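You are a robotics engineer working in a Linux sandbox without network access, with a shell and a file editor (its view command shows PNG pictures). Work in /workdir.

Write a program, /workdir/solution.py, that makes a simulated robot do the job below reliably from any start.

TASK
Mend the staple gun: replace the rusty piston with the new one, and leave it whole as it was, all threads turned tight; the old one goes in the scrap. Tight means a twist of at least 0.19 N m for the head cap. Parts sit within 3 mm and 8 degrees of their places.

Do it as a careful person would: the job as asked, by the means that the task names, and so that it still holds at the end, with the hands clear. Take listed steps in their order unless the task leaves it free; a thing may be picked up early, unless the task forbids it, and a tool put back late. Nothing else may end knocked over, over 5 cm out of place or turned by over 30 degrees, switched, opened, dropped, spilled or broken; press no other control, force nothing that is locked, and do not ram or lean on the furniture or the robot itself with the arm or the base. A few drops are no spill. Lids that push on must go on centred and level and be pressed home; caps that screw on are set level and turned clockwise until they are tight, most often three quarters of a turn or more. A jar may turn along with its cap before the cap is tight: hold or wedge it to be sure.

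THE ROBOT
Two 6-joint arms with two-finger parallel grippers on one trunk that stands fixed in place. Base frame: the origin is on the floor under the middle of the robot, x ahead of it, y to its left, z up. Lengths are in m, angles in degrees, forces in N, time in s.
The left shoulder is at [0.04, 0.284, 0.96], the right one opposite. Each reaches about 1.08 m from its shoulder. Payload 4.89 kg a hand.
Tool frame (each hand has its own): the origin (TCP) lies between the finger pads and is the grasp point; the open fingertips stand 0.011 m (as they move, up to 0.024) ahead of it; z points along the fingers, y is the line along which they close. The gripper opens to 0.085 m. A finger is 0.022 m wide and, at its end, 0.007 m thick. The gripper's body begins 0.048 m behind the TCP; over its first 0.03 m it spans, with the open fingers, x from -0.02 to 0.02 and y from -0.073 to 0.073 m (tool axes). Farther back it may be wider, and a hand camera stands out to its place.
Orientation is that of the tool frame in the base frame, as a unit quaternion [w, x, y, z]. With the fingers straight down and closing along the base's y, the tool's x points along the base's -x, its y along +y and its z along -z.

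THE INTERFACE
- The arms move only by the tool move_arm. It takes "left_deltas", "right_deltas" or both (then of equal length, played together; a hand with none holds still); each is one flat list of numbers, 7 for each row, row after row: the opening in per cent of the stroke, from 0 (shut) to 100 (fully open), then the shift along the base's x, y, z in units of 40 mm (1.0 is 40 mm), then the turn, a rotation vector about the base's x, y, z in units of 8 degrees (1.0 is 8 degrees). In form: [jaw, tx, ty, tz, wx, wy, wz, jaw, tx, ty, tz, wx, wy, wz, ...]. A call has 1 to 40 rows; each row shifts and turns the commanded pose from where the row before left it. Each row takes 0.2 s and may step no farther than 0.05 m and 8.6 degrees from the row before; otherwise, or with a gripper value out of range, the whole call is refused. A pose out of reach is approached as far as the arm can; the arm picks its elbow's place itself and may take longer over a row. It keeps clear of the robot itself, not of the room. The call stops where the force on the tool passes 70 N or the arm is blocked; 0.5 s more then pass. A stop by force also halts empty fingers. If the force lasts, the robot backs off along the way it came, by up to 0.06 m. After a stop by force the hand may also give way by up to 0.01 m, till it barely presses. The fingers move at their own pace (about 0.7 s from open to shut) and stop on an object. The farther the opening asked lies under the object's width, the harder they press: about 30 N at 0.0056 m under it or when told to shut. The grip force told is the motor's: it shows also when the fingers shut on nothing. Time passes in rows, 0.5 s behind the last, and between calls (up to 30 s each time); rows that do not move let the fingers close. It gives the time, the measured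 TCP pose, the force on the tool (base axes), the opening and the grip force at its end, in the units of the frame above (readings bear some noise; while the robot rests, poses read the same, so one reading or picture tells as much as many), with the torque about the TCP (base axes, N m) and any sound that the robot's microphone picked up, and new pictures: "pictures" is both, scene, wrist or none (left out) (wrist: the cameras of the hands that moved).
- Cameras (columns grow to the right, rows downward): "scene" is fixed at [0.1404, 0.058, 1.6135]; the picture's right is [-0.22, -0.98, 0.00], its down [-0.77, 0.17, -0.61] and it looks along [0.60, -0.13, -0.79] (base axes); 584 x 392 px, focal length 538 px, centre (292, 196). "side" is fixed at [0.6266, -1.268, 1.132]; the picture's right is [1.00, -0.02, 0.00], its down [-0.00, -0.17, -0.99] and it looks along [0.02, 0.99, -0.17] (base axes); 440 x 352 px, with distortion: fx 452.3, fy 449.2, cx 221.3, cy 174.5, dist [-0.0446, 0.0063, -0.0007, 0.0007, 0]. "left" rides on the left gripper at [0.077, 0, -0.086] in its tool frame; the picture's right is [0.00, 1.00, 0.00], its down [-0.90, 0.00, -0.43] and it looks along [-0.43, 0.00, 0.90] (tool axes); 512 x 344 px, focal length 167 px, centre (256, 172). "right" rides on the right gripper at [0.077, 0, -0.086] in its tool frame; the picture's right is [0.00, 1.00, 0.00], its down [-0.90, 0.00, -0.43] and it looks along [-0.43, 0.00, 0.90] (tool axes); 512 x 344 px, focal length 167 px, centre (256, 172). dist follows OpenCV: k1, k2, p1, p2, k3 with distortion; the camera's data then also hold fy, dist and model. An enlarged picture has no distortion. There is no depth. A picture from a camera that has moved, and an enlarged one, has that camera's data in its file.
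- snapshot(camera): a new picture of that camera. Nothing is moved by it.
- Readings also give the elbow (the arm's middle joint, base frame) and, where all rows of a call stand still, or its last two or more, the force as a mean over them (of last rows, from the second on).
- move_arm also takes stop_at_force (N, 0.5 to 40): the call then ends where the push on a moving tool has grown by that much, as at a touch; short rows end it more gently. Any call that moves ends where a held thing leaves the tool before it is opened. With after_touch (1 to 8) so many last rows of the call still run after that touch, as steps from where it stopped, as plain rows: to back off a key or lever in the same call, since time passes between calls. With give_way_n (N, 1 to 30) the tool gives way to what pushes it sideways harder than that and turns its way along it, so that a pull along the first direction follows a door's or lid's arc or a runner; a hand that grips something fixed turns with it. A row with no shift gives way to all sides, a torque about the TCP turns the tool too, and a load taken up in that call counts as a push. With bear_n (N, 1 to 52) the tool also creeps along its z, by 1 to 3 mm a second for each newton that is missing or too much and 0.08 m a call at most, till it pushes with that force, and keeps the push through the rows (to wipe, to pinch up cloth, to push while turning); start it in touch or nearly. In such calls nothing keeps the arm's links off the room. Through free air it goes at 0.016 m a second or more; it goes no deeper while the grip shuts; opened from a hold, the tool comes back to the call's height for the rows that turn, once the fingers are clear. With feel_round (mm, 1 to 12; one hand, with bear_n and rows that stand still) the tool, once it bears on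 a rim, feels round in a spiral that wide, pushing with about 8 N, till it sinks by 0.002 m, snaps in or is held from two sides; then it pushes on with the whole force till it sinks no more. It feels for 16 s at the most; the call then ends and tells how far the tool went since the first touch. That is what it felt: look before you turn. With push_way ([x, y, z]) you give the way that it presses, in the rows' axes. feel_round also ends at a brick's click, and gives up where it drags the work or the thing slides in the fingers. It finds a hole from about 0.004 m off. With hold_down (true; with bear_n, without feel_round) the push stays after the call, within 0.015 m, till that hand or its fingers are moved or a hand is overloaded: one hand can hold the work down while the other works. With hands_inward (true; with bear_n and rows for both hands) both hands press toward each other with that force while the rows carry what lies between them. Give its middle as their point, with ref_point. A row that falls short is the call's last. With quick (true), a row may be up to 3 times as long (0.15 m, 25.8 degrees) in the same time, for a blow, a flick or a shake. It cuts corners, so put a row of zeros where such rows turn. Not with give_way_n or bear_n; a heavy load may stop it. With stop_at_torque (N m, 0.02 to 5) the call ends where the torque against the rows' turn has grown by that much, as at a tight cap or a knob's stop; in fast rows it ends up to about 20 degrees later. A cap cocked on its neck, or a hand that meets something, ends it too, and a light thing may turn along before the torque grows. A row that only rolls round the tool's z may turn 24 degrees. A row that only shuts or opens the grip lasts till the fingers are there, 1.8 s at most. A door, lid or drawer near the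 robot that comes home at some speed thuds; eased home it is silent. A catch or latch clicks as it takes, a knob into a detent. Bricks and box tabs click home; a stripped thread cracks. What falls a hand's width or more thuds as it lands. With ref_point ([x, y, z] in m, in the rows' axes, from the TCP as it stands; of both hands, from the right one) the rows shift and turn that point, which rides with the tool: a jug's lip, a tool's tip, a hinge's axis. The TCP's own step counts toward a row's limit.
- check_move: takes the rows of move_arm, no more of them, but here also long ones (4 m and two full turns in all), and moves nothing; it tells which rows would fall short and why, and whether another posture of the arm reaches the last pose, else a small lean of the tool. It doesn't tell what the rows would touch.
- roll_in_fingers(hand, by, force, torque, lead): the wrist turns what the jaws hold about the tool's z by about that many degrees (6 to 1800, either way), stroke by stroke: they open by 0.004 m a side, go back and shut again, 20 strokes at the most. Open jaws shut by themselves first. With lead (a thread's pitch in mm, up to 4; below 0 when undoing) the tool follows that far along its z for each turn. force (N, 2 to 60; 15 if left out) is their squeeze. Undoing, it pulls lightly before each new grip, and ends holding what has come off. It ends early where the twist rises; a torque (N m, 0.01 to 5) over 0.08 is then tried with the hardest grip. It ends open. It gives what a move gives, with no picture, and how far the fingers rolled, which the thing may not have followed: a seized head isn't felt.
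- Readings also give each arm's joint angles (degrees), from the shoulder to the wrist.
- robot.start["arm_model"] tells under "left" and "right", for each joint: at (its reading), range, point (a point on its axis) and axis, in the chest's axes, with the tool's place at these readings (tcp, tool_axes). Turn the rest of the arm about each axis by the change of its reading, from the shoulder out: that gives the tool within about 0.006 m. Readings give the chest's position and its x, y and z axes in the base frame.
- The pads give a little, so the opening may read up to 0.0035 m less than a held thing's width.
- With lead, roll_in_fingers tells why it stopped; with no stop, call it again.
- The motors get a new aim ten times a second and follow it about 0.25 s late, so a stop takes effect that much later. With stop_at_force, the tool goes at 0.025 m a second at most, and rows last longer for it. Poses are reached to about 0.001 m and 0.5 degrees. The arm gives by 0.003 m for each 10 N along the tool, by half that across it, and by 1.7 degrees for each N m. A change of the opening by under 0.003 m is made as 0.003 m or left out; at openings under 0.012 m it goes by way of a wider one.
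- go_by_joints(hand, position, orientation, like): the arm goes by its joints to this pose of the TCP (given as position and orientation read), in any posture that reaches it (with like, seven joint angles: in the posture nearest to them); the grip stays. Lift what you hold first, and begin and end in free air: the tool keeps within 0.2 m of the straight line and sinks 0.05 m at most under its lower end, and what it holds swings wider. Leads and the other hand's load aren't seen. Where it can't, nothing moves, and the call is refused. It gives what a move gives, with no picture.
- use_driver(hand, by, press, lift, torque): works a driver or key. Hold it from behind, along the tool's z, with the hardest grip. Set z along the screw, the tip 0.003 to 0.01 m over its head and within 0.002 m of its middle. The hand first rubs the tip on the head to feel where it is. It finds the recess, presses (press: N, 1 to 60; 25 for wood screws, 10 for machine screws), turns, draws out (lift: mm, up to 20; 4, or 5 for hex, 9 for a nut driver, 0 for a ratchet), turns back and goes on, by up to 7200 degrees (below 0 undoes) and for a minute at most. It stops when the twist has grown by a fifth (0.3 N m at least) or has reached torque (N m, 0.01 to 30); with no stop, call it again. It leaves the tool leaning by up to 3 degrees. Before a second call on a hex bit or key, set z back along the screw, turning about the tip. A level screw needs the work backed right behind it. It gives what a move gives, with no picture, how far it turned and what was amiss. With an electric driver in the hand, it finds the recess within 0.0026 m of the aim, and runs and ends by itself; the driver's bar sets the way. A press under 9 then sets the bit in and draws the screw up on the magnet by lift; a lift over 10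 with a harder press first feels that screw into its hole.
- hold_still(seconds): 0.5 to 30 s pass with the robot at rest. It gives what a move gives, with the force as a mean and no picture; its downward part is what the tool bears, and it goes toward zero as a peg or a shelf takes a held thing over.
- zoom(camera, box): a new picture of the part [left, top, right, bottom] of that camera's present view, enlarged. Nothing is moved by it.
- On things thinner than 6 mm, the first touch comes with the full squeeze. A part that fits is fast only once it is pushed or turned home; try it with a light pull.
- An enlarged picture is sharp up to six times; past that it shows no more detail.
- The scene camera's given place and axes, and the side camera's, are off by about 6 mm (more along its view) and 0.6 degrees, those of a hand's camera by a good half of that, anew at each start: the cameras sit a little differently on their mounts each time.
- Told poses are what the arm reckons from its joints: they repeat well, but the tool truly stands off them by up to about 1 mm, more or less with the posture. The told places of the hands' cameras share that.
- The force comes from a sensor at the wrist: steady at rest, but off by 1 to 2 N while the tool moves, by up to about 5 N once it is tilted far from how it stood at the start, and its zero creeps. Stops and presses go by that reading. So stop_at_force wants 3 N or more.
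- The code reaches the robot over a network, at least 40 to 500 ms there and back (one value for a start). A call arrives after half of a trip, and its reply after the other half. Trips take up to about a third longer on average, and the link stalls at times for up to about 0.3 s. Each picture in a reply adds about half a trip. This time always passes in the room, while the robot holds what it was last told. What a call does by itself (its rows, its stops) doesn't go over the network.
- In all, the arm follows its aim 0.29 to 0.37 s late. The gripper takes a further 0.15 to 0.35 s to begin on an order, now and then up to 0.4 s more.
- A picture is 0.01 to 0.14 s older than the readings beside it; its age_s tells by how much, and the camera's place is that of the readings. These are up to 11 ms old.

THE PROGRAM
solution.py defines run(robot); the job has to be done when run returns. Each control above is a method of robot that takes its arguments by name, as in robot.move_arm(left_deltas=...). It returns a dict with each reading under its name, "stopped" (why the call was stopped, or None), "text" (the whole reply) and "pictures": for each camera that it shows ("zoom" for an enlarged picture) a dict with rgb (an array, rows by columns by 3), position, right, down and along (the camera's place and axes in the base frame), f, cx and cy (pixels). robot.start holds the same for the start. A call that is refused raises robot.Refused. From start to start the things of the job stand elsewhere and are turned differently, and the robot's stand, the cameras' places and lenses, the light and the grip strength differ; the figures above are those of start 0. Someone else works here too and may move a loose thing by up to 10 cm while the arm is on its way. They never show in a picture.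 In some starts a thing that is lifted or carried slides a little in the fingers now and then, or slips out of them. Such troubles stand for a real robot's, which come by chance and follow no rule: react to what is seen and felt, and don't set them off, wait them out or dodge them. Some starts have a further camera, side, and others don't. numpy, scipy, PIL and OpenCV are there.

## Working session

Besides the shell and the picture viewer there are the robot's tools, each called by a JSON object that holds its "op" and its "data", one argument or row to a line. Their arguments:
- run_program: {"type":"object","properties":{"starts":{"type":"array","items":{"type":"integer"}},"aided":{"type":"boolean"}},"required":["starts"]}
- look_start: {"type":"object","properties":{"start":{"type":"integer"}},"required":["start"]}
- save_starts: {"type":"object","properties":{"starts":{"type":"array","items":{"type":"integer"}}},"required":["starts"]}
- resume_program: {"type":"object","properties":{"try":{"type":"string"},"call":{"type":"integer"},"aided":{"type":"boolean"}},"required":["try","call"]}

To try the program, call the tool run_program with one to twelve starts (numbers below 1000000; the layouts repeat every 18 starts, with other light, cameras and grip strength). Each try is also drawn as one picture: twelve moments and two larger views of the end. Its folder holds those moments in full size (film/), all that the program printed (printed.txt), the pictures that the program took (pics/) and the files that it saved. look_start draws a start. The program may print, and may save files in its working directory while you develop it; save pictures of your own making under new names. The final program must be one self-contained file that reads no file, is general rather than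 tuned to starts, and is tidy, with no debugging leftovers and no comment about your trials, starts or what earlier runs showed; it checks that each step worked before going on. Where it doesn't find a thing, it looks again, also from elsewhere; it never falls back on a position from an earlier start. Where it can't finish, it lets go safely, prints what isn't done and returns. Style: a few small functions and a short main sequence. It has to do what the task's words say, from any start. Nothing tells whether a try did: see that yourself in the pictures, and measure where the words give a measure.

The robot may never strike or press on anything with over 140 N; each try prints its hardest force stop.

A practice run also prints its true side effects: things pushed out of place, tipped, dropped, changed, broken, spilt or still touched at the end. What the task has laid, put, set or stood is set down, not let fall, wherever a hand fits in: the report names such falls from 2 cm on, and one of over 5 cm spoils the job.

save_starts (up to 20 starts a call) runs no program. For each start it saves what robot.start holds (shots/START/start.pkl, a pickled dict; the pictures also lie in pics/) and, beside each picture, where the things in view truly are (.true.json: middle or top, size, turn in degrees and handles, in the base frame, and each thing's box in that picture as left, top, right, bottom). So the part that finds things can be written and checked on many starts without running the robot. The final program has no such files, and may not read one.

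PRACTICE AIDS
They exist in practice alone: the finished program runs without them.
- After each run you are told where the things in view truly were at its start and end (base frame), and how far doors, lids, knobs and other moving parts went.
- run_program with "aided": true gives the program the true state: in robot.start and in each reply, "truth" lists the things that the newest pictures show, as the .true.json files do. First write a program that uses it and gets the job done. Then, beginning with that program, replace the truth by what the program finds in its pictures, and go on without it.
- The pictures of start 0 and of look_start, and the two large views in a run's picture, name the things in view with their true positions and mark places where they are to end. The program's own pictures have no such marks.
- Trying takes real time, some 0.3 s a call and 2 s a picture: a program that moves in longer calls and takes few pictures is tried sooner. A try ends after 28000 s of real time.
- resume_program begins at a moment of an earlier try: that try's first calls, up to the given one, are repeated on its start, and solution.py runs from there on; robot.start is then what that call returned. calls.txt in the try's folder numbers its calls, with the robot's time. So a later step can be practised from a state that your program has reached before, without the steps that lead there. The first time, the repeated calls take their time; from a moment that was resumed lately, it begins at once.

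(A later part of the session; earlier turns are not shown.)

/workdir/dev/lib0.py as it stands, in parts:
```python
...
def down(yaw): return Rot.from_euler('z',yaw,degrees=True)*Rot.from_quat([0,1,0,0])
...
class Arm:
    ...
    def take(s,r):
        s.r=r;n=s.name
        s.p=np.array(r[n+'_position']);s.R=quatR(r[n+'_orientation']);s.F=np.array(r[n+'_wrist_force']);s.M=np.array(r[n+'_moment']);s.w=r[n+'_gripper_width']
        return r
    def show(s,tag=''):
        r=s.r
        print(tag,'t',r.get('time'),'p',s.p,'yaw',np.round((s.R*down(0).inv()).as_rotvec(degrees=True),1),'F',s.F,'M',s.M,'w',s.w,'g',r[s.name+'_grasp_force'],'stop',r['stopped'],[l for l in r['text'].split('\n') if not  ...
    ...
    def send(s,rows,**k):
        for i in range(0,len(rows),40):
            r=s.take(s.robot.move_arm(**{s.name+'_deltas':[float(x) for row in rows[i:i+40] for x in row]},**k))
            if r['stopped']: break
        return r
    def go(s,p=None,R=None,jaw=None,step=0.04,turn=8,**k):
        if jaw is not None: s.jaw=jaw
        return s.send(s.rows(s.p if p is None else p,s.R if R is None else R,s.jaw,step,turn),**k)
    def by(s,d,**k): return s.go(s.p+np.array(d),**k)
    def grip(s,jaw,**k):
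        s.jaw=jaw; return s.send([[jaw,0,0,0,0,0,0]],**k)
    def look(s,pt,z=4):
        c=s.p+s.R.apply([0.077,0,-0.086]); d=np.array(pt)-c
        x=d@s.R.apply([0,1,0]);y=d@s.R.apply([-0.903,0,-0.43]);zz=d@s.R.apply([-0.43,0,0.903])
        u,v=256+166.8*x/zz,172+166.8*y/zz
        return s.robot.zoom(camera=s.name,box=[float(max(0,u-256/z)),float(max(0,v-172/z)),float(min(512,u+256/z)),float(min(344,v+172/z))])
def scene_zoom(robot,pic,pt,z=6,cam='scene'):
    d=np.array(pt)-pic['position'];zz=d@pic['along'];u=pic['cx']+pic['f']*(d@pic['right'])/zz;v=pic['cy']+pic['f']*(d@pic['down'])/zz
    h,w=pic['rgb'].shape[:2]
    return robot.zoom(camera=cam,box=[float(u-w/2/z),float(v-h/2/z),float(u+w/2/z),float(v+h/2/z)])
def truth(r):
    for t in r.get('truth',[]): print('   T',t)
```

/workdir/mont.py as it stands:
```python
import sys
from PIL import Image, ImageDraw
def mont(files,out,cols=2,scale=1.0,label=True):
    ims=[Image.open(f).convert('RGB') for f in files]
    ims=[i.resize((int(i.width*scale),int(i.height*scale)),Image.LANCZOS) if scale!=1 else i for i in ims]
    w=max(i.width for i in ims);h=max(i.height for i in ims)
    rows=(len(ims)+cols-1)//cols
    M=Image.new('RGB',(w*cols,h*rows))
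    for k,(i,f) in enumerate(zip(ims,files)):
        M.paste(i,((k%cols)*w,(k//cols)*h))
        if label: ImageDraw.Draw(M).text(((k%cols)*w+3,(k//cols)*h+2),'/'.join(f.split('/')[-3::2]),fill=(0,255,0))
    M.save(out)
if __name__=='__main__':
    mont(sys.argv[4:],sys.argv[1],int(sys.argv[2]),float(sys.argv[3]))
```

{"op": "resume_program", "data": {
  "try": "003_start0",
  "call": 10,
  "aided": true
}}

```text
start 0: the program ran to its end; ended at 215 s after 18 calls; force stops 0; side effects: wgun cap is still touched; picture: runs/004_start0/film.png
truly, at the start (base frame, m): new piston middle [0.561, -0.024, 0.75], turned 20.0 degrees; head cap middle [0.649, -0.001, 0.907], turned -45.0 degrees; scrap top [0.807, -0.267, 0.744], turned -44.0 degrees; piston holder middle [0.491, 0.096, 0.779], turned -39.0 degrees
truly, at the end (base frame, m): new piston middle [0.561, -0.024, 0.75], turned 20.0 degrees; head valve middle [0.649, -0.001, 0.903], turned -45.0 degrees; valve spring middle [0.649, -0.001, 0.918], turned -45.0 degrees; head cap middle [0.649, -0.001, 0.974], turned 82.0 degrees; scrap top [0.807, -0.267, 0.744], turned -44.0 degrees; leaflet middle [0.829, 0.131, 0.873], turned -62.0 degrees; piston holder middle [0.491, 0.096, 0.779], turned -39.0 degrees; scrap tray middle [0.807, -0.267, 0.755], turned -44.0 degrees
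led: -180.0', 'strokes: 3']
[{'name': 'head cap', 'centre': [0.649, -0.001, 0.911], 'size': [0.052, 0.051, 0.05], 'yaw': 129.0, 'tilt': 0, 'foot_top_z': [0.886, 0.936]}]
 t 154.0 p [ 6.494e-01 -4.000e-04  9.205e-01] yaw [ 0.5 -0.2  0.2] F [ 1.   0.2 -0.4] M [-0.04  0.15 -0.02] w 0.0644 g 0.0 stop None ['fingers rolled: -180.0', 'strokes: 3']
[{'name': 'head cap', 'centre': [0.649, -0.001, 0.912], 'size': [0.052, 0.051, 0.05], 'yaw': -51.0, 'tilt': 0, 'foot_top_z': [0.887, 0.936]}]
 t 179.3 p [ 6.499e-01 -5.000e-04  9.211e-01] yaw [ 0.5 -0.3  0.2] F [ 0.2 -0.1  1.1] M [0.01 0.03 0.  ] w 0.0648 g 0.1 stop None ['fingers rolled: -180.0', 'strokes: 3']
[{'name': 'head cap', 'centre': [0.649, -0.001, 0.912], 'size': [0.052, 0.051, 0.05], 'yaw': 81.0, 'tilt': 0, 'foot_top_z': [0.887, 0.937]}]
 t 211.8 p [ 6.496e-01 -5.000e-04  9.227e-01] yaw [ 0.6 -0.3 -0.7] F [ 1.4 -0.9  0. ] M [ 0.12  0.19 -0.01] w 0.0648 g 0.1 stop None ['fingers rolled: -180.0', 'strokes: 4']
[{'name': 'head cap', 'centre': [0.649, -0.001, 0.912], 'size': [0.052, 0.051, 0.05], 'yaw': 82.0, 'tilt': 0, 'foot_top_z': [0.887, 0.937]}]
 t 213.4 p [ 6.495e-01 -6.000e-04  9.325e-01] yaw [ 0.6 -0.3 -0.7] F [ 0.5 -0.4 -1.1] M [ 0.04  0.06 -0.03] w 0.0514 g 30.2 stop None []
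 t 214.4 p [ 6.495e-01 -5.000e-04  9.928e-01] yaw [ 0.6 -0.2 -0.7] F [ 1.3  0.  -1.3] M [-0.02  0.18 -0.02] w 0.0514 g 29.6 stop None []
   T {'name': 'new piston', 'centre': [0.561, -0.024, 0.75], 'size': [0.027, 0.027, 0.098], 'yaw': 20.0, 'tilt': 83, 'foot_top_z': [0.728, 0.772]}
   T {'name': 'head valve', 'centre': [0.649, -0.001, 0.903], 'size': [0.034, 0.034, 0.027], 'yaw': -45.0, 'tilt': 0, 'foot_top_z': [0.89, 0.917]}
   T {'name': 'valve spring', 'centre': [0.649, -0.001, 0.918], 'size': [0.016, 0.016, 0.016], 'yaw': -45.0, 'tilt': 0, 'foot_top_z': [0.91, 0.926]}
   T {'name': 'head cap', 'centre': [0.649, -0.001, 0.974], 'size': [0.052, 0.051, 0.05], 'yaw': 82.0, 'tilt': 0, 'foot_top_z': [0.949, 0.999]}
   T {'name': 'scrap', 'top': [0.807, -0.267, 0.744], 'size': [0.144, 0.114], 'yaw': -44.0}
   T {'name': 'leaflet', 'centre': [0.829, 0.131, 0.873], 'size': [0.42, 0.193, 0.265], 'yaw': -62.0, 'tilt': 0, 'foot_top_z': [0.74, 1.005]}
   T {'name': 'piston holder', 'centre': [0.491, 0.096, 0.779], 'size': [0.056, 0.056, 0.078], 'yaw': -39.0, 'tilt': 0, 'foot_top_z': [0.74, 0.818]}
   T {'name': 'scrap tray', 'centre': [0.807, -0.267, 0.755], 'size': [0.15, 0.12, 0.03], 'yaw': -44.0, 'tilt': 0, 'foot_top_z': [0.74, 0.77]}
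```

```bash
cd /workdir; d=runs/004_start0; head -5 $d/printed.txt; ls $d/pics; python3 mont.py /tmp/m.png 2 1.2 $d/pics/*zoom.png
```

```text
 t 83.2 p [ 6.497e-01 -6.000e-04  9.175e-01] yaw [0.5 0.  0. ] F [ 0.6 -0.2 -0.1] M [ 0.01  0.1  -0.01] w 0.0644 g 0.1 stop None ['fingers rolled: -180.0', 'strokes: 3']
[{'name': 'head cap', 'centre': [0.649, -0.001, 0.909], 'size': [0.052, 0.051, 0.05], 'yaw': 129.0, 'tilt': 0, 'foot_top_z': [0.884, 0.934]}]
 t 106.7 p [ 6.495e-01 -4.000e-04  9.184e-01] yaw [ 0.5  0.  -0.1] F [ 0.6 -0.7  0.6] M [ 0.11  0.11 -0.01] w 0.0644 g 0.2 stop None ['fingers rolled: -180.0', 'strokes: 3']
[{'name': 'head cap', 'centre': [0.649, -0.001, 0.91], 'size': [0.052, 0.051, 0.05], 'yaw': -51.0, 'tilt': 0, 'foot_top_z': [0.885, 0.935]}]
 t 130.6 p [ 6.496e-01 -3.000e-04  9.191e-01] yaw [0.5 0.  0.3] F [0.8 0.5 0.3] M [-0.09  0.11 -0.01] w 0.0644 g 0.1 stop None ['fingers rolled: -180.0', 'strokes: 3']
017_left.json
017_left.png
020_left.json
020_left.png
023_left.json
023_left.png
026_left.json
026_left.png
029_left.json
029_left.png
032_left.json
032_left.png
035_scene.json
035_scene.png
036_zoom.json
036_zoom.png
037_side.json
037_side.png
038_zoom.json
038_zoom.png
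```

View /tmp/m.png

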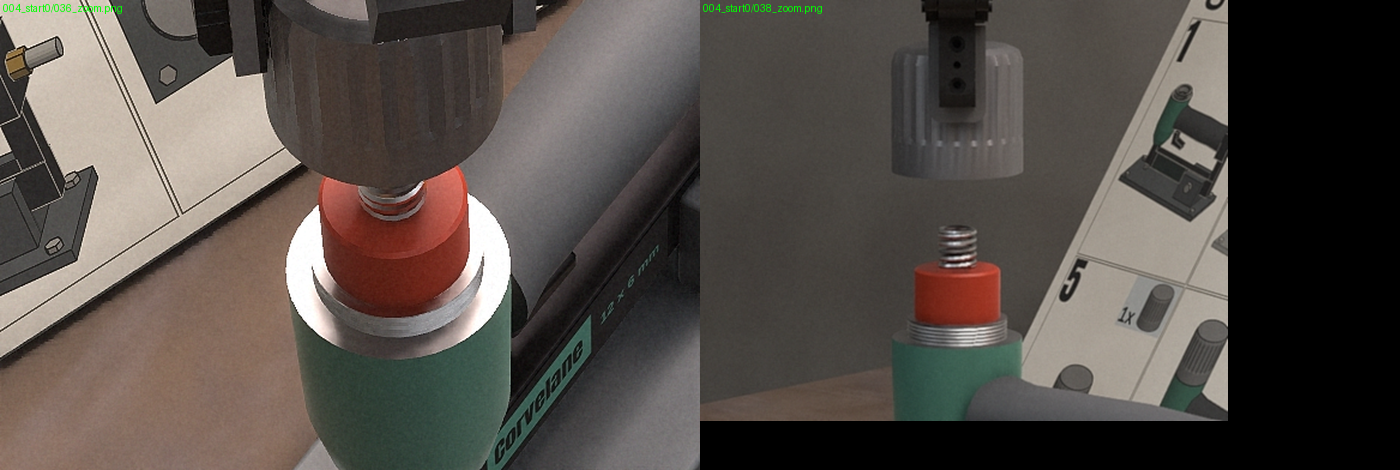

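```bash
cd /workdir; cat > dev/e.py <<'E'
def run(robot):
    L=Arm(robot,'left');Rr=Arm(robot,'right');L.jaw=40
    ax=np.array([0.649,-0.001,0.0])
    L.go([0.60,0.2,0.99],down(0));L.go([0.60,0.2,0.80],down(0));L.show()
    L.by([0,0,-0.03],stop_at_force=4);L.show('capdown')
    L.grip(100);L.by([0,0,0.22])
    L.go(ax+[0,0,0.96],down(0),pictures='wrist');L.look(ax+[0,0,0.91],4)
    L.go(ax+[0,0,0.915],down(0),jaw=60);L.show()
    L.grip(33);L.show('valve')
    L.by([0,0,0.005],step=0.005);L.show()
    L.by([0,0,0.04],step=0.01,pictures='both');L.show();truth(L.r)
    sc=L.r['pictures']['scene']
    scene_zoom(robot,sc,ax+[0,0,0.91])
    L.look(L.p+[0,0,-0.01],2.5)
    r=robot.snapshot(camera='side');sd=r['pictures']['side']
    scene_zoom(robot,sd,ax+[0,0,0.92],cam='side')
    L.go([0.50,0.25,0.96],down(0));L.go([0.50,0.25,0.785],down(0));L.show()
    L.by([0,0,-0.03],stop_at_force=4);L.show('valvedown')
    L.grip(60);L.by([0,0,0.2])
    L.go(ax+[0,0,0.94],down(0),jaw=100,pictures='wrist');L.look(ax+[0,0,0.895],4);truth(L.r)
    L.go(ax+[0.077,0,0.94],down(0),jaw=100,pictures='wrist');L.look(ax+[0,0,0.895],4)
E
cat dev/lib0.py dev/e.py > solution.py; tail -3 runs/004_start0/calls.txt
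```

```text
26 214.7 s zoom
27 214.8 s snapshot
28 214.9 s zoom
```

{"op": "resume_program", "data": {
  "try": "004_start0",
  "call": 24,
  "aided": true
}}

```text
start 0: the program ran to its end; ended at 245 s after 24 calls; force stops 0; side effects: none; picture: runs/005_start0/film.png
truly, at the start (base frame, m): new piston middle [0.561, -0.024, 0.75], turned 20.0 degrees; head cap middle [0.649, -0.001, 0.907], turned -45.0 degrees; scrap top [0.807, -0.267, 0.744], turned -44.0 degrees; piston holder middle [0.491, 0.096, 0.779], turned -39.0 degrees
truly, at the end (base frame, m): new piston middle [0.561, -0.024, 0.75], turned 20.0 degrees; head valve middle [0.501, 0.249, 0.753], turned -45.0 degrees; valve spring middle [0.5, 0.249, 0.768], turned -45.0 degrees; head cap middle [0.601, 0.199, 0.765], turned 82.0 degrees; rusty piston middle [0.649, -0.001, 0.855], turned -45.0 degrees; scrap top [0.807, -0.267, 0.744], turned -44.0 degrees; leaflet middle [0.829, 0.131, 0.873], turned -62.0 degrees; piston holder middle [0.491, 0.096, 0.779], turned -39.0 degrees; scrap tray middle [0.807, -0.267, 0.755], turned -44.0 degrees
55, 0.971]}
   T {'name': 'head cap', 'centre': [0.601, 0.199, 0.765], 'size': [0.052, 0.051, 0.05], 'yaw': 82.0, 'tilt': 0, 'foot_top_z': [0.74, 0.79]}
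   T {'name': 'rusty piston', 'centre': [0.649, -0.001, 0.855], 'size': [0.027, 0.027, 0.098], 'yaw': -45.0, 'tilt': 0, 'foot_top_z': [0.806, 0.904]}
   T {'name': 'scrap', 'top': [0.807, -0.267, 0.744], 'size': [0.144, 0.114], 'yaw': -44.0}
   T {'name': 'leaflet', 'centre': [0.829, 0.131, 0.873], 'size': [0.42, 0.193, 0.265], 'yaw': -62.0, 'tilt': 0, 'foot_top_z': [0.74, 1.005]}
   T {'name': 'piston holder', 'centre': [0.491, 0.096, 0.779], 'size': [0.056, 0.056, 0.078], 'yaw': -39.0, 'tilt': 0, 'foot_top_z': [0.74, 0.818]}
   T {'name': 'scrap tray', 'centre': [0.807, -0.267, 0.755], 'size': [0.15, 0.12, 0.03], 'yaw': -44.0, 'tilt': 0, 'foot_top_z': [0.74, 0.77]}
 t 234.8 p [0.4997 0.2501 0.7851] yaw [ 0.   0.3 -0.1] F [ 0.3 -1.   1.3] M [ 0.14  0.05 -0.02] w 0.0333 g 23.1 stop None []
valvedown t 236.6 p [0.5004 0.25   0.7659] yaw [ 0.   0.3 -0.1] F [ 0.7 -0.3  1.8] M [-0.04  0.12 -0.01] w 0.0333 g 23.5 stop stopped in row 1 (left hand): the force on the tool changed by as much as was asked; the commanded pose now lies on the row's line, as far along as the tool got []
   T {'name': 'new piston', 'centre': [0.561, -0.024, 0.75], 'size': [0.027, 0.027, 0.098], 'yaw': 20.0, 'tilt': 83, 'foot_top_z': [0.728, 0.772]}
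   T {'name': 'head valve', 'centre': [0.501, 0.249, 0.753], 'size': [0.034, 0.034, 0.027], 'yaw': -45.0, 'tilt': 0, 'foot_top_z': [0.74, 0.767]}
   T {'name': 'valve spring', 'centre': [0.5, 0.249, 0.768], 'size': [0.016, 0.016, 0.016], 'yaw': -45.0, 'tilt': 0, 'foot_top_z': [0.76, 0.776]}
   T {'name': 'head cap', 'centre': [0.601, 0.199, 0.765], 'size': [0.052, 0.051, 0.05], 'yaw': 82.0, 'tilt': 0, 'foot_top_z': [0.74, 0.79]}
   T {'name': 'rusty piston', 'centre': [0.649, -0.001, 0.855], 'size': [0.027, 0.027, 0.098], 'yaw': -45.0, 'tilt': 0, 'foot_top_z': [0.806, 0.904]}
   T {'name': 'scrap', 'top': [0.807, -0.267, 0.744], 'size': [0.144, 0.114], 'yaw': -44.0}
   T {'name': 'leaflet', 'centre': [0.829, 0.131, 0.873], 'size': [0.42, 0.193, 0.265], 'yaw': -62.0, 'tilt': 0, 'foot_top_z': [0.74, 1.005]}
   T {'name': 'piston holder', 'centre': [0.491, 0.096, 0.779], 'size': [0.056, 0.056, 0.078], 'yaw': -39.0, 'tilt': 0, 'foot_top_z': [0.74, 0.818]}
   T {'name': 'scrap tray', 'centre': [0.807, -0.267, 0.755], 'size': [0.15, 0.12, 0.03], 'yaw': -44.0, 'tilt': 0, 'foot_top_z': [0.74, 0.77]}
```

```bash
cd /workdir; d=$(ls -d runs/*|tail -1); head -8 $d/printed.txt; ls $d/pics|grep png; python3 mont.py /tmp/m.png 3 1 $d/pics/*zoom.png
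```

```text
 t 218.0 p [0.6001 0.1997 0.7992] yaw [-0.1 -0.2 -0.2] F [ 0.8 -0.2 -0.3] M [ 0.02  0.13 -0.01] w 0.0514 g 30.3 stop None []
capdown t 219.6 p [0.6003 0.1997 0.784 ] yaw [ 0.  -0.2 -0.2] F [ 0.3 -0.2  0.5] M [0.   0.08 0.  ] w 0.0514 g 29.9 stop stopped in row 1 (left hand): the force on the tool changed by as much as was asked; the commanded pose now lies on the row's line, as far along as the tool got []
 t 225.9 p [6.487e-01 1.000e-04 9.160e-01] yaw [-0.1  0.1  0.3] F [ 0.2 -0.7  0.3] M [0.09 0.04 0.  ] w 0.0511 g 0.0 stop None []
valve t 227.5 p [6.488e-01 1.000e-04 9.159e-01] yaw [-0.1  0.1 -0.2] F [ 0.4 -0.9  0.8] M [ 0.12  0.07 -0.01] w 0.0333 g 23.6 stop None []
 t 228.6 p [6.49e-01 1.00e-04 9.20e-01] yaw [-0.1  0.1 -0.2] F [ 0.8 -0.2  0.1] M [ 0.01  0.11 -0.03] w 0.0333 g 23.1 stop None []
 t 230.3 p [6.488e-01 1.000e-04 9.603e-01] yaw [-0.1  0.1 -0.2] F [ 0.4  0.3 -0.1] M [-0.04  0.07 -0.02] w 0.0333 g 23.9 stop None []
   T {'name': 'new piston', 'centre': [0.561, -0.024, 0.75], 'size': [0.027, 0.027, 0.098], 'yaw': 20.0, 'tilt': 83, 'foot_top_z': [0.728, 0.772]}
   T {'name': 'head valve', 'centre': [0.649, -0.001, 0.948], 'size': [0.034, 0.034, 0.027], 'yaw': -45.0, 'tilt': 0, 'foot_top_z': [0.935, 0.962]}
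042_left.png
044_zoom.png
048_left.png
048_scene.png
049_zoom.png
050_zoom.png
051_side.png
052_zoom.png
058_left.png
060_zoom.png
061_left.png
062_zoom.png
```

View /tmp/m.png

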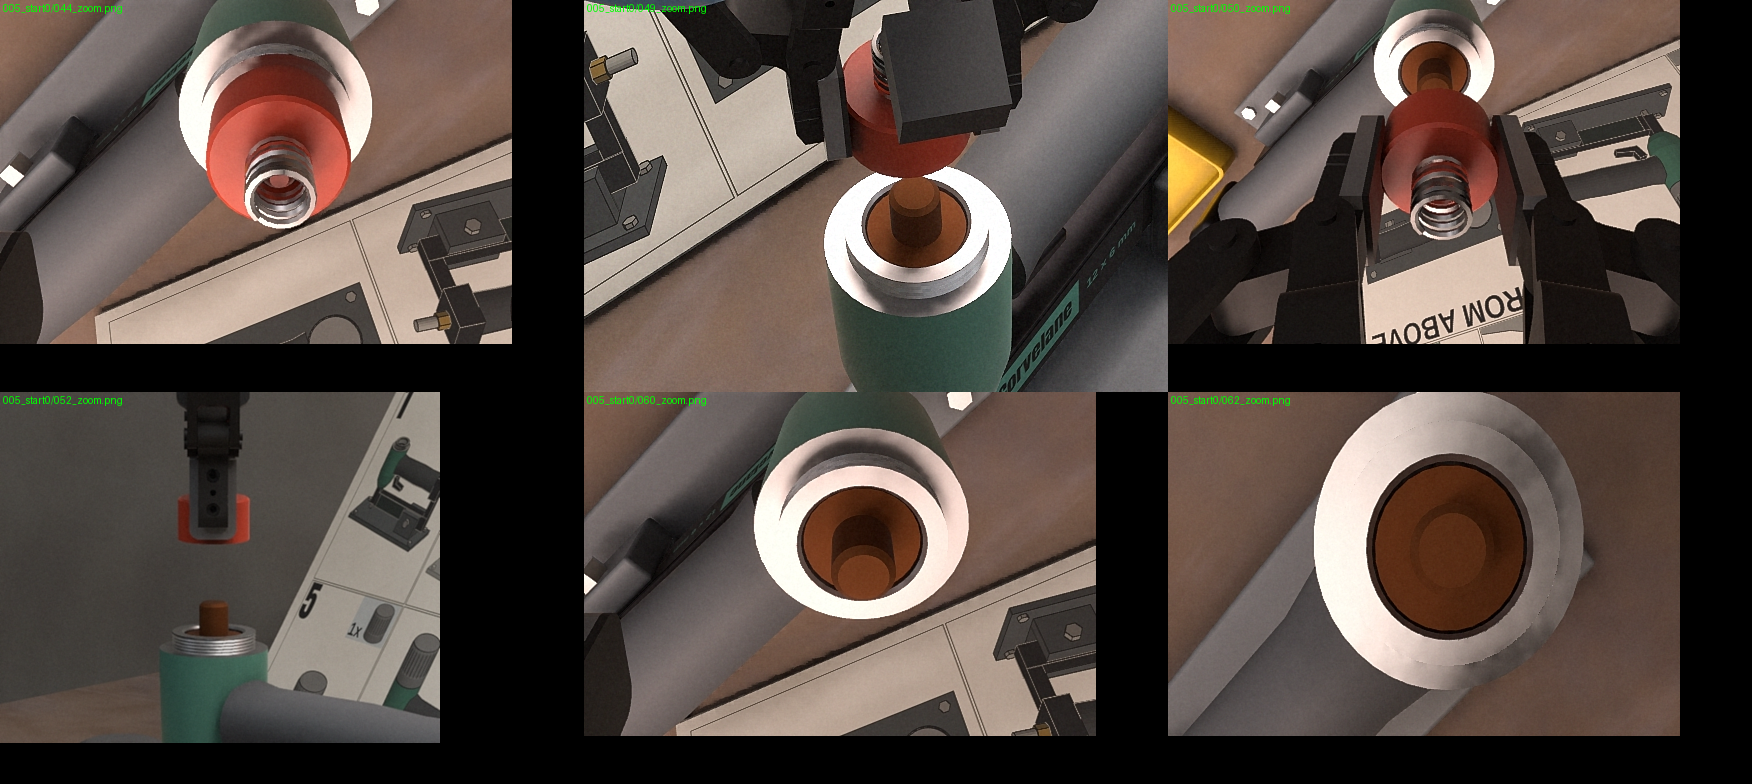

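```bash
cd /workdir; tail -7 runs/005_start0/calls.txt; cat > dev/e.py <<'E'
def run(robot):
    L=Arm(robot,'left');Rr=Arm(robot,'right');L.jaw=40
    ax=np.array([0.649,-0.001,0.0])
    L.go(ax+[0,0,0.94],down(-45));L.go(ax+[0,0,0.9155],down(-45));L.show()
    L.grip(0);L.show('stem')
    for i in range(4):
        L.by([0,0,0.005],step=0.005);L.show()
    L.by([0,0,0.10],step=0.01,pictures='both');L.show();truth(L.r)
    sc=L.r['pictures']['scene']
    L.look(L.p+[0,0,-0.05],2.5)
    r=robot.snapshot(camera='side');sd=r['pictures']['side']
    scene_zoom(robot,sd,L.p+[0,0,-0.05],cam='side')
    L.go(None,down(0));scene_zoom(robot,sd,L.p+[0,0,-0.05],cam='side')
    L.go(None,down(90));scene_zoom(robot,sd,L.p+[0,0,-0.05],cam='side')
    L.go([0.5,0.3,1.1],down(0))
    Rr.go(ax+[0.077,0,1.0],down(0));Rr.go(ax+[0.077,0,0.93],down(0));Rr.look(ax+[0,0,0.89],6)
    Rr.go(ax+[0.07,0,0.93],down(0));Rr.look(ax+[0,0,0.89],6)
    Rr.go(ax+[0.0,0,0.93],down(0));Rr.look(ax+[0,0,0.89],4)
E
cat dev/lib0.py dev/e.py > solution.py
```

```text
42 236.6 s move_arm
43 237.9 s move_arm
44 239.6 s move_arm
45 242.7 s move_arm
46 242.8 s zoom
47 244.8 s move_arm
48 244.9 s zoom
```

{"op": "resume_program", "data": {
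  "try": "005_start0",
  "call": 45,
  "aided": true
}}

```text
start 0: the program ran to its end; ended at 271 s after 23 calls; force stops 0; side effects: wgun worn is still touched; picture: runs/006_start0/film.png
truly, at the start (base frame, m): new piston middle [0.561, -0.024, 0.75], turned 20.0 degrees; head cap middle [0.649, -0.001, 0.907], turned -45.0 degrees; scrap top [0.807, -0.267, 0.744], turned -44.0 degrees; piston holder middle [0.491, 0.096, 0.779], turned -39.0 degrees
truly, at the end (base frame, m): new piston middle [0.561, -0.024, 0.75], turned 20.0 degrees; head valve middle [0.501, 0.249, 0.753], turned -45.0 degrees; valve spring middle [0.5, 0.249, 0.768], turned -45.0 degrees; head cap middle [0.601, 0.199, 0.765], turned 82.0 degrees; rusty piston middle [0.499, 0.299, 1.039], turned 0.0 degrees; scrap top [0.807, -0.267, 0.744], turned -44.0 degrees; piston holder middle [0.491, 0.096, 0.779], turned -39.0 degrees; leaflet middle [0.829, 0.131, 0.873], turned -62.0 degrees; scrap tray middle [0.807, -0.267, 0.755], turned -44.0 degrees
 t 246.3 p [ 0.6493 -0.0015  0.9155] yaw [ -0.1   0.  -44.8] F [0.8 0.3 0.2] M [-0.04  0.12 -0.01] w 0.0339 g 0.1 stop None []
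stem t 247.8 p [ 0.6493 -0.0015  0.9155] yaw [  0.4   0.  -45.3] F [ 1.7 -0.3 -0.2] M [0.03 0.27 0.  ] w 0.014 g 29.9 stop None []
 t 248.8 p [ 0.6495 -0.0011  0.9206] yaw [  0.4   0.  -45.3] F [0.9 0.2 0.6] M [-0.05  0.13 -0.04] w 0.014 g 29.4 stop None []
 t 249.9 p [ 0.6494 -0.0011  0.9255] yaw [  0.4   0.  -45.3] F [ 0.6 -0.1 -0.1] M [ 0.    0.1  -0.03] w 0.014 g 30.2 stop None []
 t 251.0 p [ 0.6494 -0.001   0.9306] yaw [  0.4   0.  -45.3] F [ 1.2 -0.2  0. ] M [ 0.05  0.18 -0.03] w 0.014 g 29.6 stop None []
 t 252.1 p [ 0.6495 -0.0011  0.9357] yaw [  0.4   0.  -45.3] F [ 1.1 -0.4  0.3] M [ 0.05  0.16 -0.02] w 0.014 g 29.9 stop None []
 t 254.9 p [ 6.4920e-01 -7.0000e-04  1.0353e+00] yaw [  0.4   0.  -45.3] F [0.1 0.4 0.3] M [-0.07  0.03 -0.03] w 0.014 g 29.6 stop None []
   T {'name': 'new piston', 'centre': [0.561, -0.024, 0.75], 'size': [0.027, 0.027, 0.098], 'yaw': 20.0, 'tilt': 83, 'foot_top_z': [0.728, 0.772]}
   T {'name': 'head valve', 'centre': [0.501, 0.249, 0.753], 'size': [0.034, 0.034, 0.027], 'yaw': -45.0, 'tilt': 0, 'foot_top_z': [0.74, 0.767]}
   T {'name': 'valve spring', 'centre': [0.5, 0.249, 0.768], 'size': [0.016, 0.016, 0.016], 'yaw': -45.0, 'tilt': 0, 'foot_top_z': [0.76, 0.776]}
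   T {'name': 'head cap', 'centre': [0.601, 0.199, 0.765], 'size': [0.052, 0.051, 0.05], 'yaw': 82.0, 'tilt': 0, 'foot_top_z': [0.74, 0.79]}
   T {'name': 'rusty piston', 'centre': [0.648, -0.001, 0.975], 'size': [0.027, 0.027, 0.098], 'yaw': -45.0, 'tilt': 0, 'foot_top_z': [0.926, 1.024]}
   T {'name': 'scrap', 'top': [0.807, -0.267, 0.744], 'size': [0.144, 0.114], 'yaw': -44.0}
   T {'name': 'leaflet', 'centre': [0.829, 0.131, 0.873], 'size': [0.42, 0.193, 0.265], 'yaw': -62.0, 'tilt': 0, 'foot_top_z': [0.74, 1.005]}
   T {'name': 'piston holder', 'centre': [0.491, 0.096, 0.779], 'size': [0.056, 0.056, 0.078], 'yaw': -39.0, 'tilt': 0, 'foot_top_z': [0.74, 0.818]}
   T {'name': 'scrap tray', 'centre': [0.807, -0.267, 0.755], 'size': [0.15, 0.12, 0.03], 'yaw': -44.0, 'tilt': 0, 'foot_top_z': [0.74, 0.77]}
```

```bash
cd /workdir; d=$(ls -d runs/*|tail -1); head -8 $d/printed.txt; python3 mont.py /tmp/m.png 3 1 $d/pics/*zoom.png
```

```text
 t 246.3 p [ 0.6493 -0.0015  0.9155] yaw [ -0.1   0.  -44.8] F [0.8 0.3 0.2] M [-0.04  0.12 -0.01] w 0.0339 g 0.1 stop None []
stem t 247.8 p [ 0.6493 -0.0015  0.9155] yaw [  0.4   0.  -45.3] F [ 1.7 -0.3 -0.2] M [0.03 0.27 0.  ] w 0.014 g 29.9 stop None []
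 t 248.8 p [ 0.6495 -0.0011  0.9206] yaw [  0.4   0.  -45.3] F [0.9 0.2 0.6] M [-0.05  0.13 -0.04] w 0.014 g 29.4 stop None []
 t 249.9 p [ 0.6494 -0.0011  0.9255] yaw [  0.4   0.  -45.3] F [ 0.6 -0.1 -0.1] M [ 0.    0.1  -0.03] w 0.014 g 30.2 stop None []
 t 251.0 p [ 0.6494 -0.001   0.9306] yaw [  0.4   0.  -45.3] F [ 1.2 -0.2  0. ] M [ 0.05  0.18 -0.03] w 0.014 g 29.6 stop None []
 t 252.1 p [ 0.6495 -0.0011  0.9357] yaw [  0.4   0.  -45.3] F [ 1.1 -0.4  0.3] M [ 0.05  0.16 -0.02] w 0.014 g 29.9 stop None []
 t 254.9 p [ 6.4920e-01 -7.0000e-04  1.0353e+00] yaw [  0.4   0.  -45.3] F [0.1 0.4 0.3] M [-0.07  0.03 -0.03] w 0.014 g 29.6 stop None []
   T {'name': 'new piston', 'centre': [0.561, -0.024, 0.75], 'size': [0.027, 0.027, 0.098], 'yaw': 20.0, 'tilt': 83, 'foot_top_z': [0.728, 0.772]}
```

View /tmp/m.png

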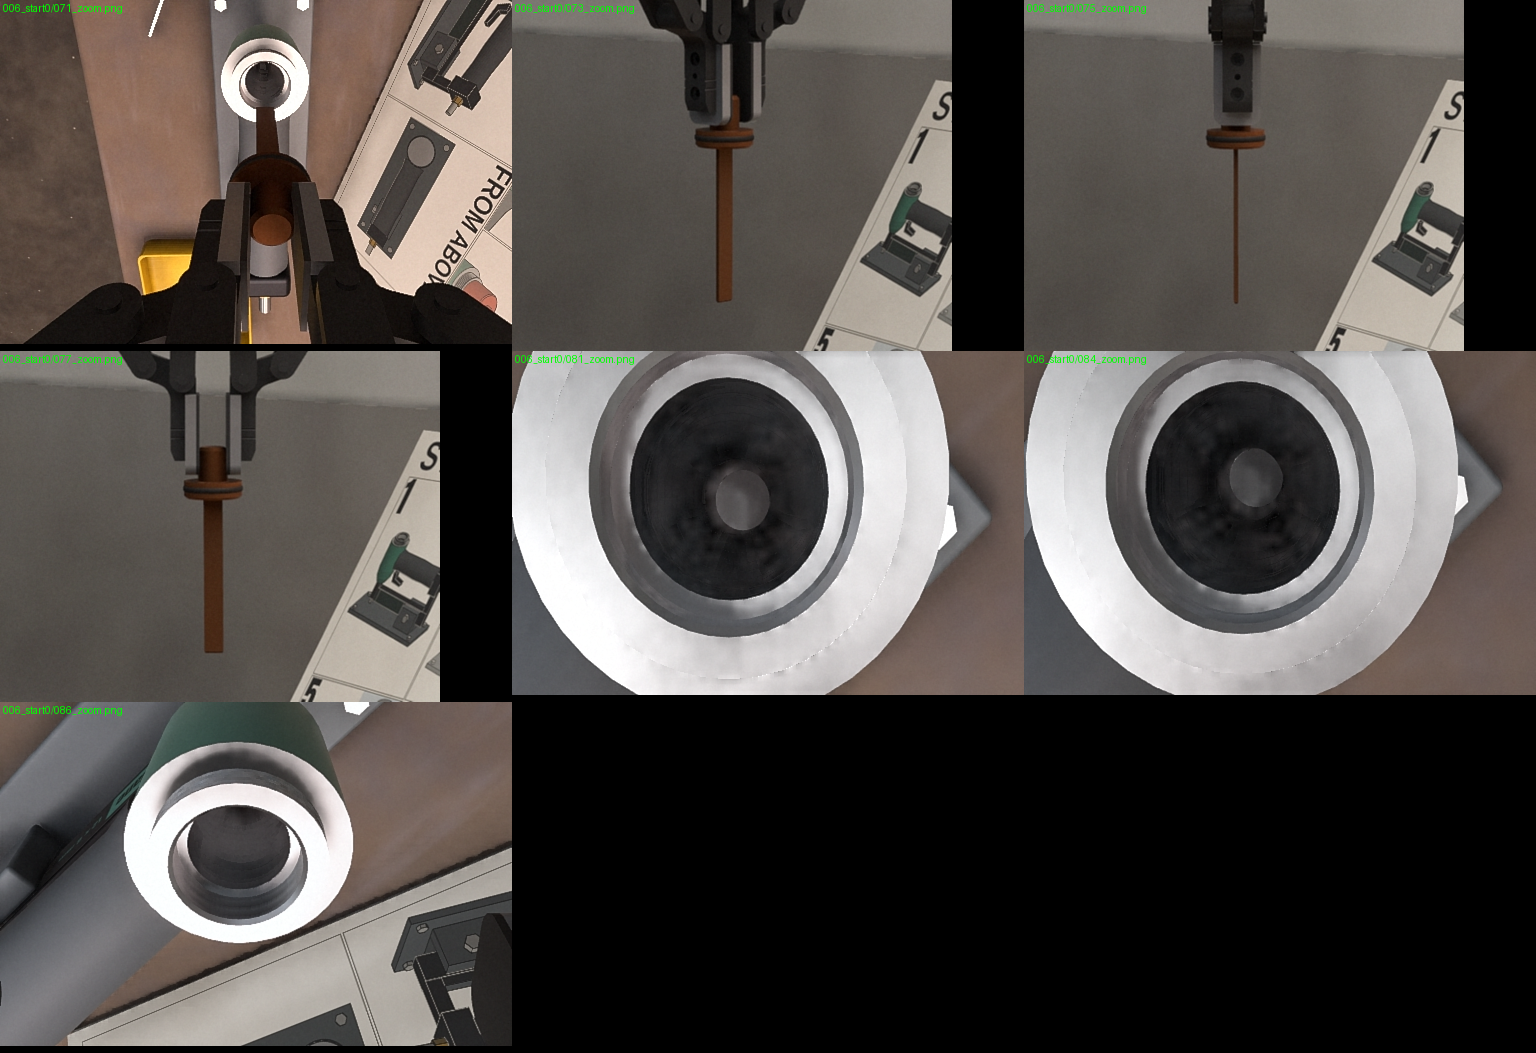

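```bash
cd /workdir; sed -n 46,58p runs/006_start0/calls.txt; cat > dev/e.py <<'E'
def run(robot):
    L=Arm(robot,'left');Rr=Arm(robot,'right');L.jaw=0
    ax=np.array([0.6494,-0.0011,0.0])
    np.set_printoptions(suppress=True,precision=4)
    R0=L.R
    for off in ([0,0],[1.5,0],[3,0],[5,0],[0,1.5],[0,3],[0,5],[-3,0],[0,-3]):
        o=R0.apply([off[0]/1000,off[1]/1000,0])
        L.go(ax+o+[0,0,0.975],R0);L.go(ax+o+[0,0,0.965],R0)
        e=R0.inv().apply(L.p-ax)
        L.by([0,0,-0.052],stop_at_force=3,step=0.004)
        print(off,e[:2]*1000,'z',L.p[2],'xy',R0.inv().apply(L.p-ax)[:2]*1000,L.F,L.M,L.r['stopped'] is not None)
        L.go([L.p[0],L.p[1],0.975])
        r=robot.snapshot(camera='left')
        print([(t['centre'],t['tilt'],t['yaw']) for t in r['truth'] if t['name']=='rusty piston'],L.p)
E
cat dev/lib0.py dev/e.py > solution.py
```

```text
46 245.4 s move_arm
47 246.3 s move_arm
48 247.8 s move_arm
49 248.8 s move_arm
50 249.9 s move_arm
51 251.0 s move_arm
52 252.1 s move_arm
53 254.9 s move_arm
54 255.1 s zoom
55 255.2 s snapshot
56 255.3 s zoom
57 257.2 s move_arm
58 257.3 s zoom
```

{"op": "resume_program", "data": {
  "try": "006_start0",
  "call": 52,
  "aided": true
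}}

```text
start 0: the program ran to its end; ended at 299 s after 45 calls; force stops 0; side effects: wgun worn is still touched; picture: runs/007_start0/film.png
truly, at the start (base frame, m): new piston middle [0.561, -0.024, 0.75], turned 20.0 degrees; head cap middle [0.649, -0.001, 0.907], turned -45.0 degrees; scrap top [0.807, -0.267, 0.744], turned -44.0 degrees; piston holder middle [0.491, 0.096, 0.779], turned -39.0 degrees
truly, at the end (base frame, m): new piston middle [0.561, -0.024, 0.75], turned 20.0 degrees; head valve middle [0.501, 0.249, 0.753], turned -45.0 degrees; valve spring middle [0.5, 0.249, 0.768], turned -45.0 degrees; head cap middle [0.601, 0.199, 0.765], turned 82.0 degrees; rusty piston middle [0.647, -0.003, 0.915], turned -44.0 degrees; scrap top [0.807, -0.267, 0.744], turned -44.0 degrees; leaflet middle [0.829, 0.131, 0.873], turned -62.0 degrees; piston holder middle [0.491, 0.096, 0.779], turned -39.0 degrees; scrap tray middle [0.807, -0.267, 0.755], turned -44.0 degrees
[0, 0] [1.5934 5.4188] z 0.9152 xy [1.4784 5.2828] [ 1.  -0.6  0.9] [0.09 0.15 0.  ] True
[([0.649, -0.002, 0.915], 0, -45.0)] [ 0.6496 -0.0013  0.9751]
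[1.5, 0] [3.5701 4.8422] z 0.9242 xy [3.4073 5.1111] [1.4 0.1 0.6] [-0.02  0.15 -0.02] True
[([0.648, -0.001, 0.915], 1, -45.0)] [ 0.6487 -0.0002  0.9753]
[3, 0] [5.0572 5.469 ] z 0.9254 xy [4.3986 4.83  ] [ 1.3 -0.5  1.2] [ 0.01  0.11 -0.01] True
[([0.648, 0.0, 0.915], 2, -45.0)] [0.6474 0.0012 0.9747]
[5, 0] [7.1771 5.0359] z 0.9282 xy [6.0311 4.7667] [1.3 0.2 0.9] [-0.12  0.12 -0.02] True
[([0.647, 0.001, 0.915], 4, -45.0)] [0.6459 0.0029 0.9749]
[0, 1.5] [2.0997 7.6094] z 0.9565 xy [2.4997 6.8504] [0.6 0.1 0.4] [-0.08  0.12 -0.02] True
[([0.65, -0.001, 0.915], 1, -45.0)] [0.6502 0.0001 0.9746]
[0, 3] [2.0324 8.666 ] z 0.9571 xy [1.7989 7.8472] [ 0.4 -1.5  0.5] [ 0.12  0.16 -0.01] True
[([0.651, 0.0, 0.915], 1, -45.0)] [0.6515 0.0008 0.9752]
[0, 5] [ 2.3935 10.4292] z 0.939 xy [2.2615 9.6536] [-0.5 -1.6 -0.7] [-0.11  0.14 -0.03] True
[([0.651, 0.001, 0.916], 1, -45.0)] [0.653  0.0026 0.9749]
[-3, 0] [-0.6672  5.8543] z 0.9565 xy [-0.6868  5.947 ] [ 0.1  0.1 -0.2] [-0.02  0.02 -0.02] True
[([0.65, -0.003, 0.916], 2, -44.0)] [ 0.6517 -0.0028  0.9759]
[0, -3] [2.5691 2.3055] z 0.9565 xy [1.6998 2.3996] [ 0.6 -0.2 -0.5] [ 0.04  0.05 -0.02] True
[([0.646, -0.003, 0.915], 1, -44.0)] [ 0.647  -0.0032  0.9745]
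```

```bash
cd /workdir; cat > dev/e.py <<'E'
def run(robot):
    L=Arm(robot,'left');Rr=Arm(robot,'right')
    np.set_printoptions(suppress=True,precision=4)
    sd=robot.start['pictures']['side']
    L.by([-0.1,0.2,0])
    Rr.go([0.62,-0.45,1.0],down(0));Rr.show()
    scene_zoom(robot,sd,Rr.p+[0,0,0.1],cam='side',z=2)
    Rr.go(None,down(90));Rr.show()
    for j in (100,60,35,0):
        Rr.grip(j);Rr.show();scene_zoom(robot,sd,Rr.p+[0,0,0.1],cam='side',z=2)
    Rr.go(None,down(0));Rr.show()
    scene_zoom(robot,sd,Rr.p+[0,0,0.1],cam='side',z=2)
    # tracking
    cmd=Rr.p.copy();rng=np.random.default_rng(0)
    for i in range(30):
        d=rng.normal(size=3)*(0.0005 if i%10>3 else 0.012)
        cmd+=d
        Rr.send([[0,*(d/0.04),0,0,0]]);print(np.round(d*1000,1),np.round((Rr.p-cmd)*1000,1),np.round((Rr.R*down(0).inv()).as_rotvec(degrees=True),1))
    Rr.take(robot.hold_still(seconds=3));print(np.round((Rr.p-cmd)*1000,1))
    print(robot.check_move(right_deltas=[0,10,0,0,0,0,0,0,0,0,0,0,0,20]))
E
cat dev/lib0.py dev/e.py > solution.py
```

```text
(no output)
```

{"op": "run_program", "data": {
  "starts": [0]
}}

```text
start 0: the program ran to its end; ended at 46 s after 46 calls; force stops 0; side effects: none; picture: runs/008_start0/film.png
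truly, at the start (base frame, m): new piston middle [0.561, -0.024, 0.75], turned 20.0 degrees; head cap middle [0.649, -0.001, 0.907], turned -45.0 degrees; scrap top [0.807, -0.267, 0.744], turned -44.0 degrees; piston holder middle [0.491, 0.096, 0.779], turned -39.0 degrees
truly, at the end (base frame, m): new piston middle [0.561, -0.024, 0.75], turned 20.0 degrees; head cap middle [0.649, -0.001, 0.907], turned -45.0 degrees; scrap top [0.807, -0.267, 0.744], turned -44.0 degrees; scrap tray middle [0.807, -0.267, 0.755], turned -44.0 degrees
.2] F [ 0.3  0.1 -0.3] M [-0.01  0.04  0.02] w 0.0851 g 0.0 stop None []
 t 9.6 p [ 0.6207 -0.4502  0.9997] yaw [-0.1 -0.3 90.2] F [ 0.2  0.1 -0.2] M [-0.01  0.03  0.01] w 0.0511 g 0.1 stop None []
 t 11.2 p [ 0.6207 -0.4502  0.9997] yaw [-0.1 -0.3 90.2] F [ 0.2  0.2 -0.4] M [-0.02  0.04  0.  ] w 0.0304 g 0.0 stop None []
 t 12.8 p [ 0.6207 -0.4502  0.9997] yaw [-0.1 -0.3 90.2] F [ 0.3  0.  -0.2] M [0.01 0.04 0.02] w 0.0 g 22.1 stop None []
 t 16.0 p [ 0.6201 -0.4496  0.9998] yaw [ 0.   0.  -0.3] F [ 0.4 -0.8  0. ] M [0.13 0.05 0.02] w 0.0 g 22.2 stop None []
[ 1.5 -1.6  7.7] [ 0.4 -0.  -0.2] [ 0.   0.  -0.2]
[ 1.3 -6.4  4.3] [-0.2 -0.1 -0. ] [ 0.   0.  -0.2]
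[15.6 11.4 -8.4] [ 0.2 -0.6 -0.2] [-0.1  0.1 -0.2]
[-15.2  -7.5   0.5] [ 0.2 -0.3  0. ] [ 0.   0.  -0.2]
[-1.2 -0.1 -0.6] [0.4 0.5 0.7] [ 0.   0.  -0.2]
[-0.4 -0.3 -0.2] [ 0.6 -0.3 -0.3] [ 0.   0.  -0.2]
[ 0.2  0.5 -0.1] [ 0.6 -0.  -0.3] [ 0.   0.  -0.2]
[ 0.7 -0.3  0.2] [-0.1  0.3 -0.5] [ 0.   0.  -0.2]
[ 0.5  0.  -0.4] [ 0.6  0.3 -0.1] [ 0.   0.  -0.2]
[-0.5 -0.2  0.1] [-0.3 -0.3 -0.1] [ 0.   0.  -0.2]
[-12.1  -2.5  -1.9] [ 0.2 -0.4 -0.7] [ 0.   0.  -0.2]
[6.5 2.6 4.3] [-0.1  0.   0.1] [-0.1  0.1 -0.2]
[-7.8 -1.6  9.4] [0.3 0.2 0.1] [ 0.   0.  -0.2]
[ 17.9 -15.1  18.2] [-0.4  0.1  0.4] [ 0.   0.1 -0.2]
[0.7 0.4 0.1] [ 0.2  0.4 -0.1] [ 0.   0.  -0.2]
[-0.2  0.7  1. ] [ 0.3 -0.3 -0.1] [ 0.   0.  -0.2]
[0.9 0.7 0.2] [ 0.5 -0.2 -0.3] [ 0.   0.1 -0.2]
[-0.6 -0.   0.3] [ 0.3 -0.1  0.5] [ 0.   0.  -0.2]
[-0.6  0.2  0.2] [-0.   0.2  0.5] [ 0.   0.  -0.2]
[ 0.3 -0.6 -0.3] [0.4 0.4 0.6] [ 0.   0.  -0.2]
[ -5.2 -14.   20.9] [ 0.1 -0.1  0.3] [ 0.   0.  -0.2]
[-6.   3.9 -3.1] [ 0.1 -0.6 -0.2] [ 0.   0.  -0.2]
[19.  15.8  7.6] [ 0.1 -0.1 -0.2] [-0.1  0.1 -0.2]
[-26.4   0.6   8.2] [ 0.1 -0.7 -0.3] [ 0.  -0.1 -0.2]
[ 0.5 -0.3  0.9] [ 0.1 -0.  -0.2] [ 0.   0.  -0.2]
[-0.7 -0.3  0.5] [0.5 0.1 0.3] [ 0.   0.  -0.2]
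[0.  1.  0.1] [-0.1 -0.1  0.3] [ 0.   0.  -0.2]
[-0.3 -0.2 -0.5] [-0.1 -0.3 -0.1] [ 0.   0.  -0.2]
[-0.6  0.3  0.3] [ 0.6 -0.6 -0.4] [ 0.   0.  -0.2]
[ 0.6 -0.4  0.8] [-0.3 -0.4 -0.3] [ 0.   0.  -0.2]
[-0.3 -0.4 -0.3]
{'stopped': None, 'text': 'right hand would fall short: row 1, 2 (row 1: joint 3 at its end (1 is at the shoulder); short by 0.101 m and 0.0 degrees; no clear posture reaches the last pose from here)', 'right hand would fall short': 'row 1, 2 (row 1: joint 3 at its end (1 is at the shoulder); short by 0.101 m and 0.0 degrees; no clear posture reaches the last pose from here)', 'pictures': {}}
```

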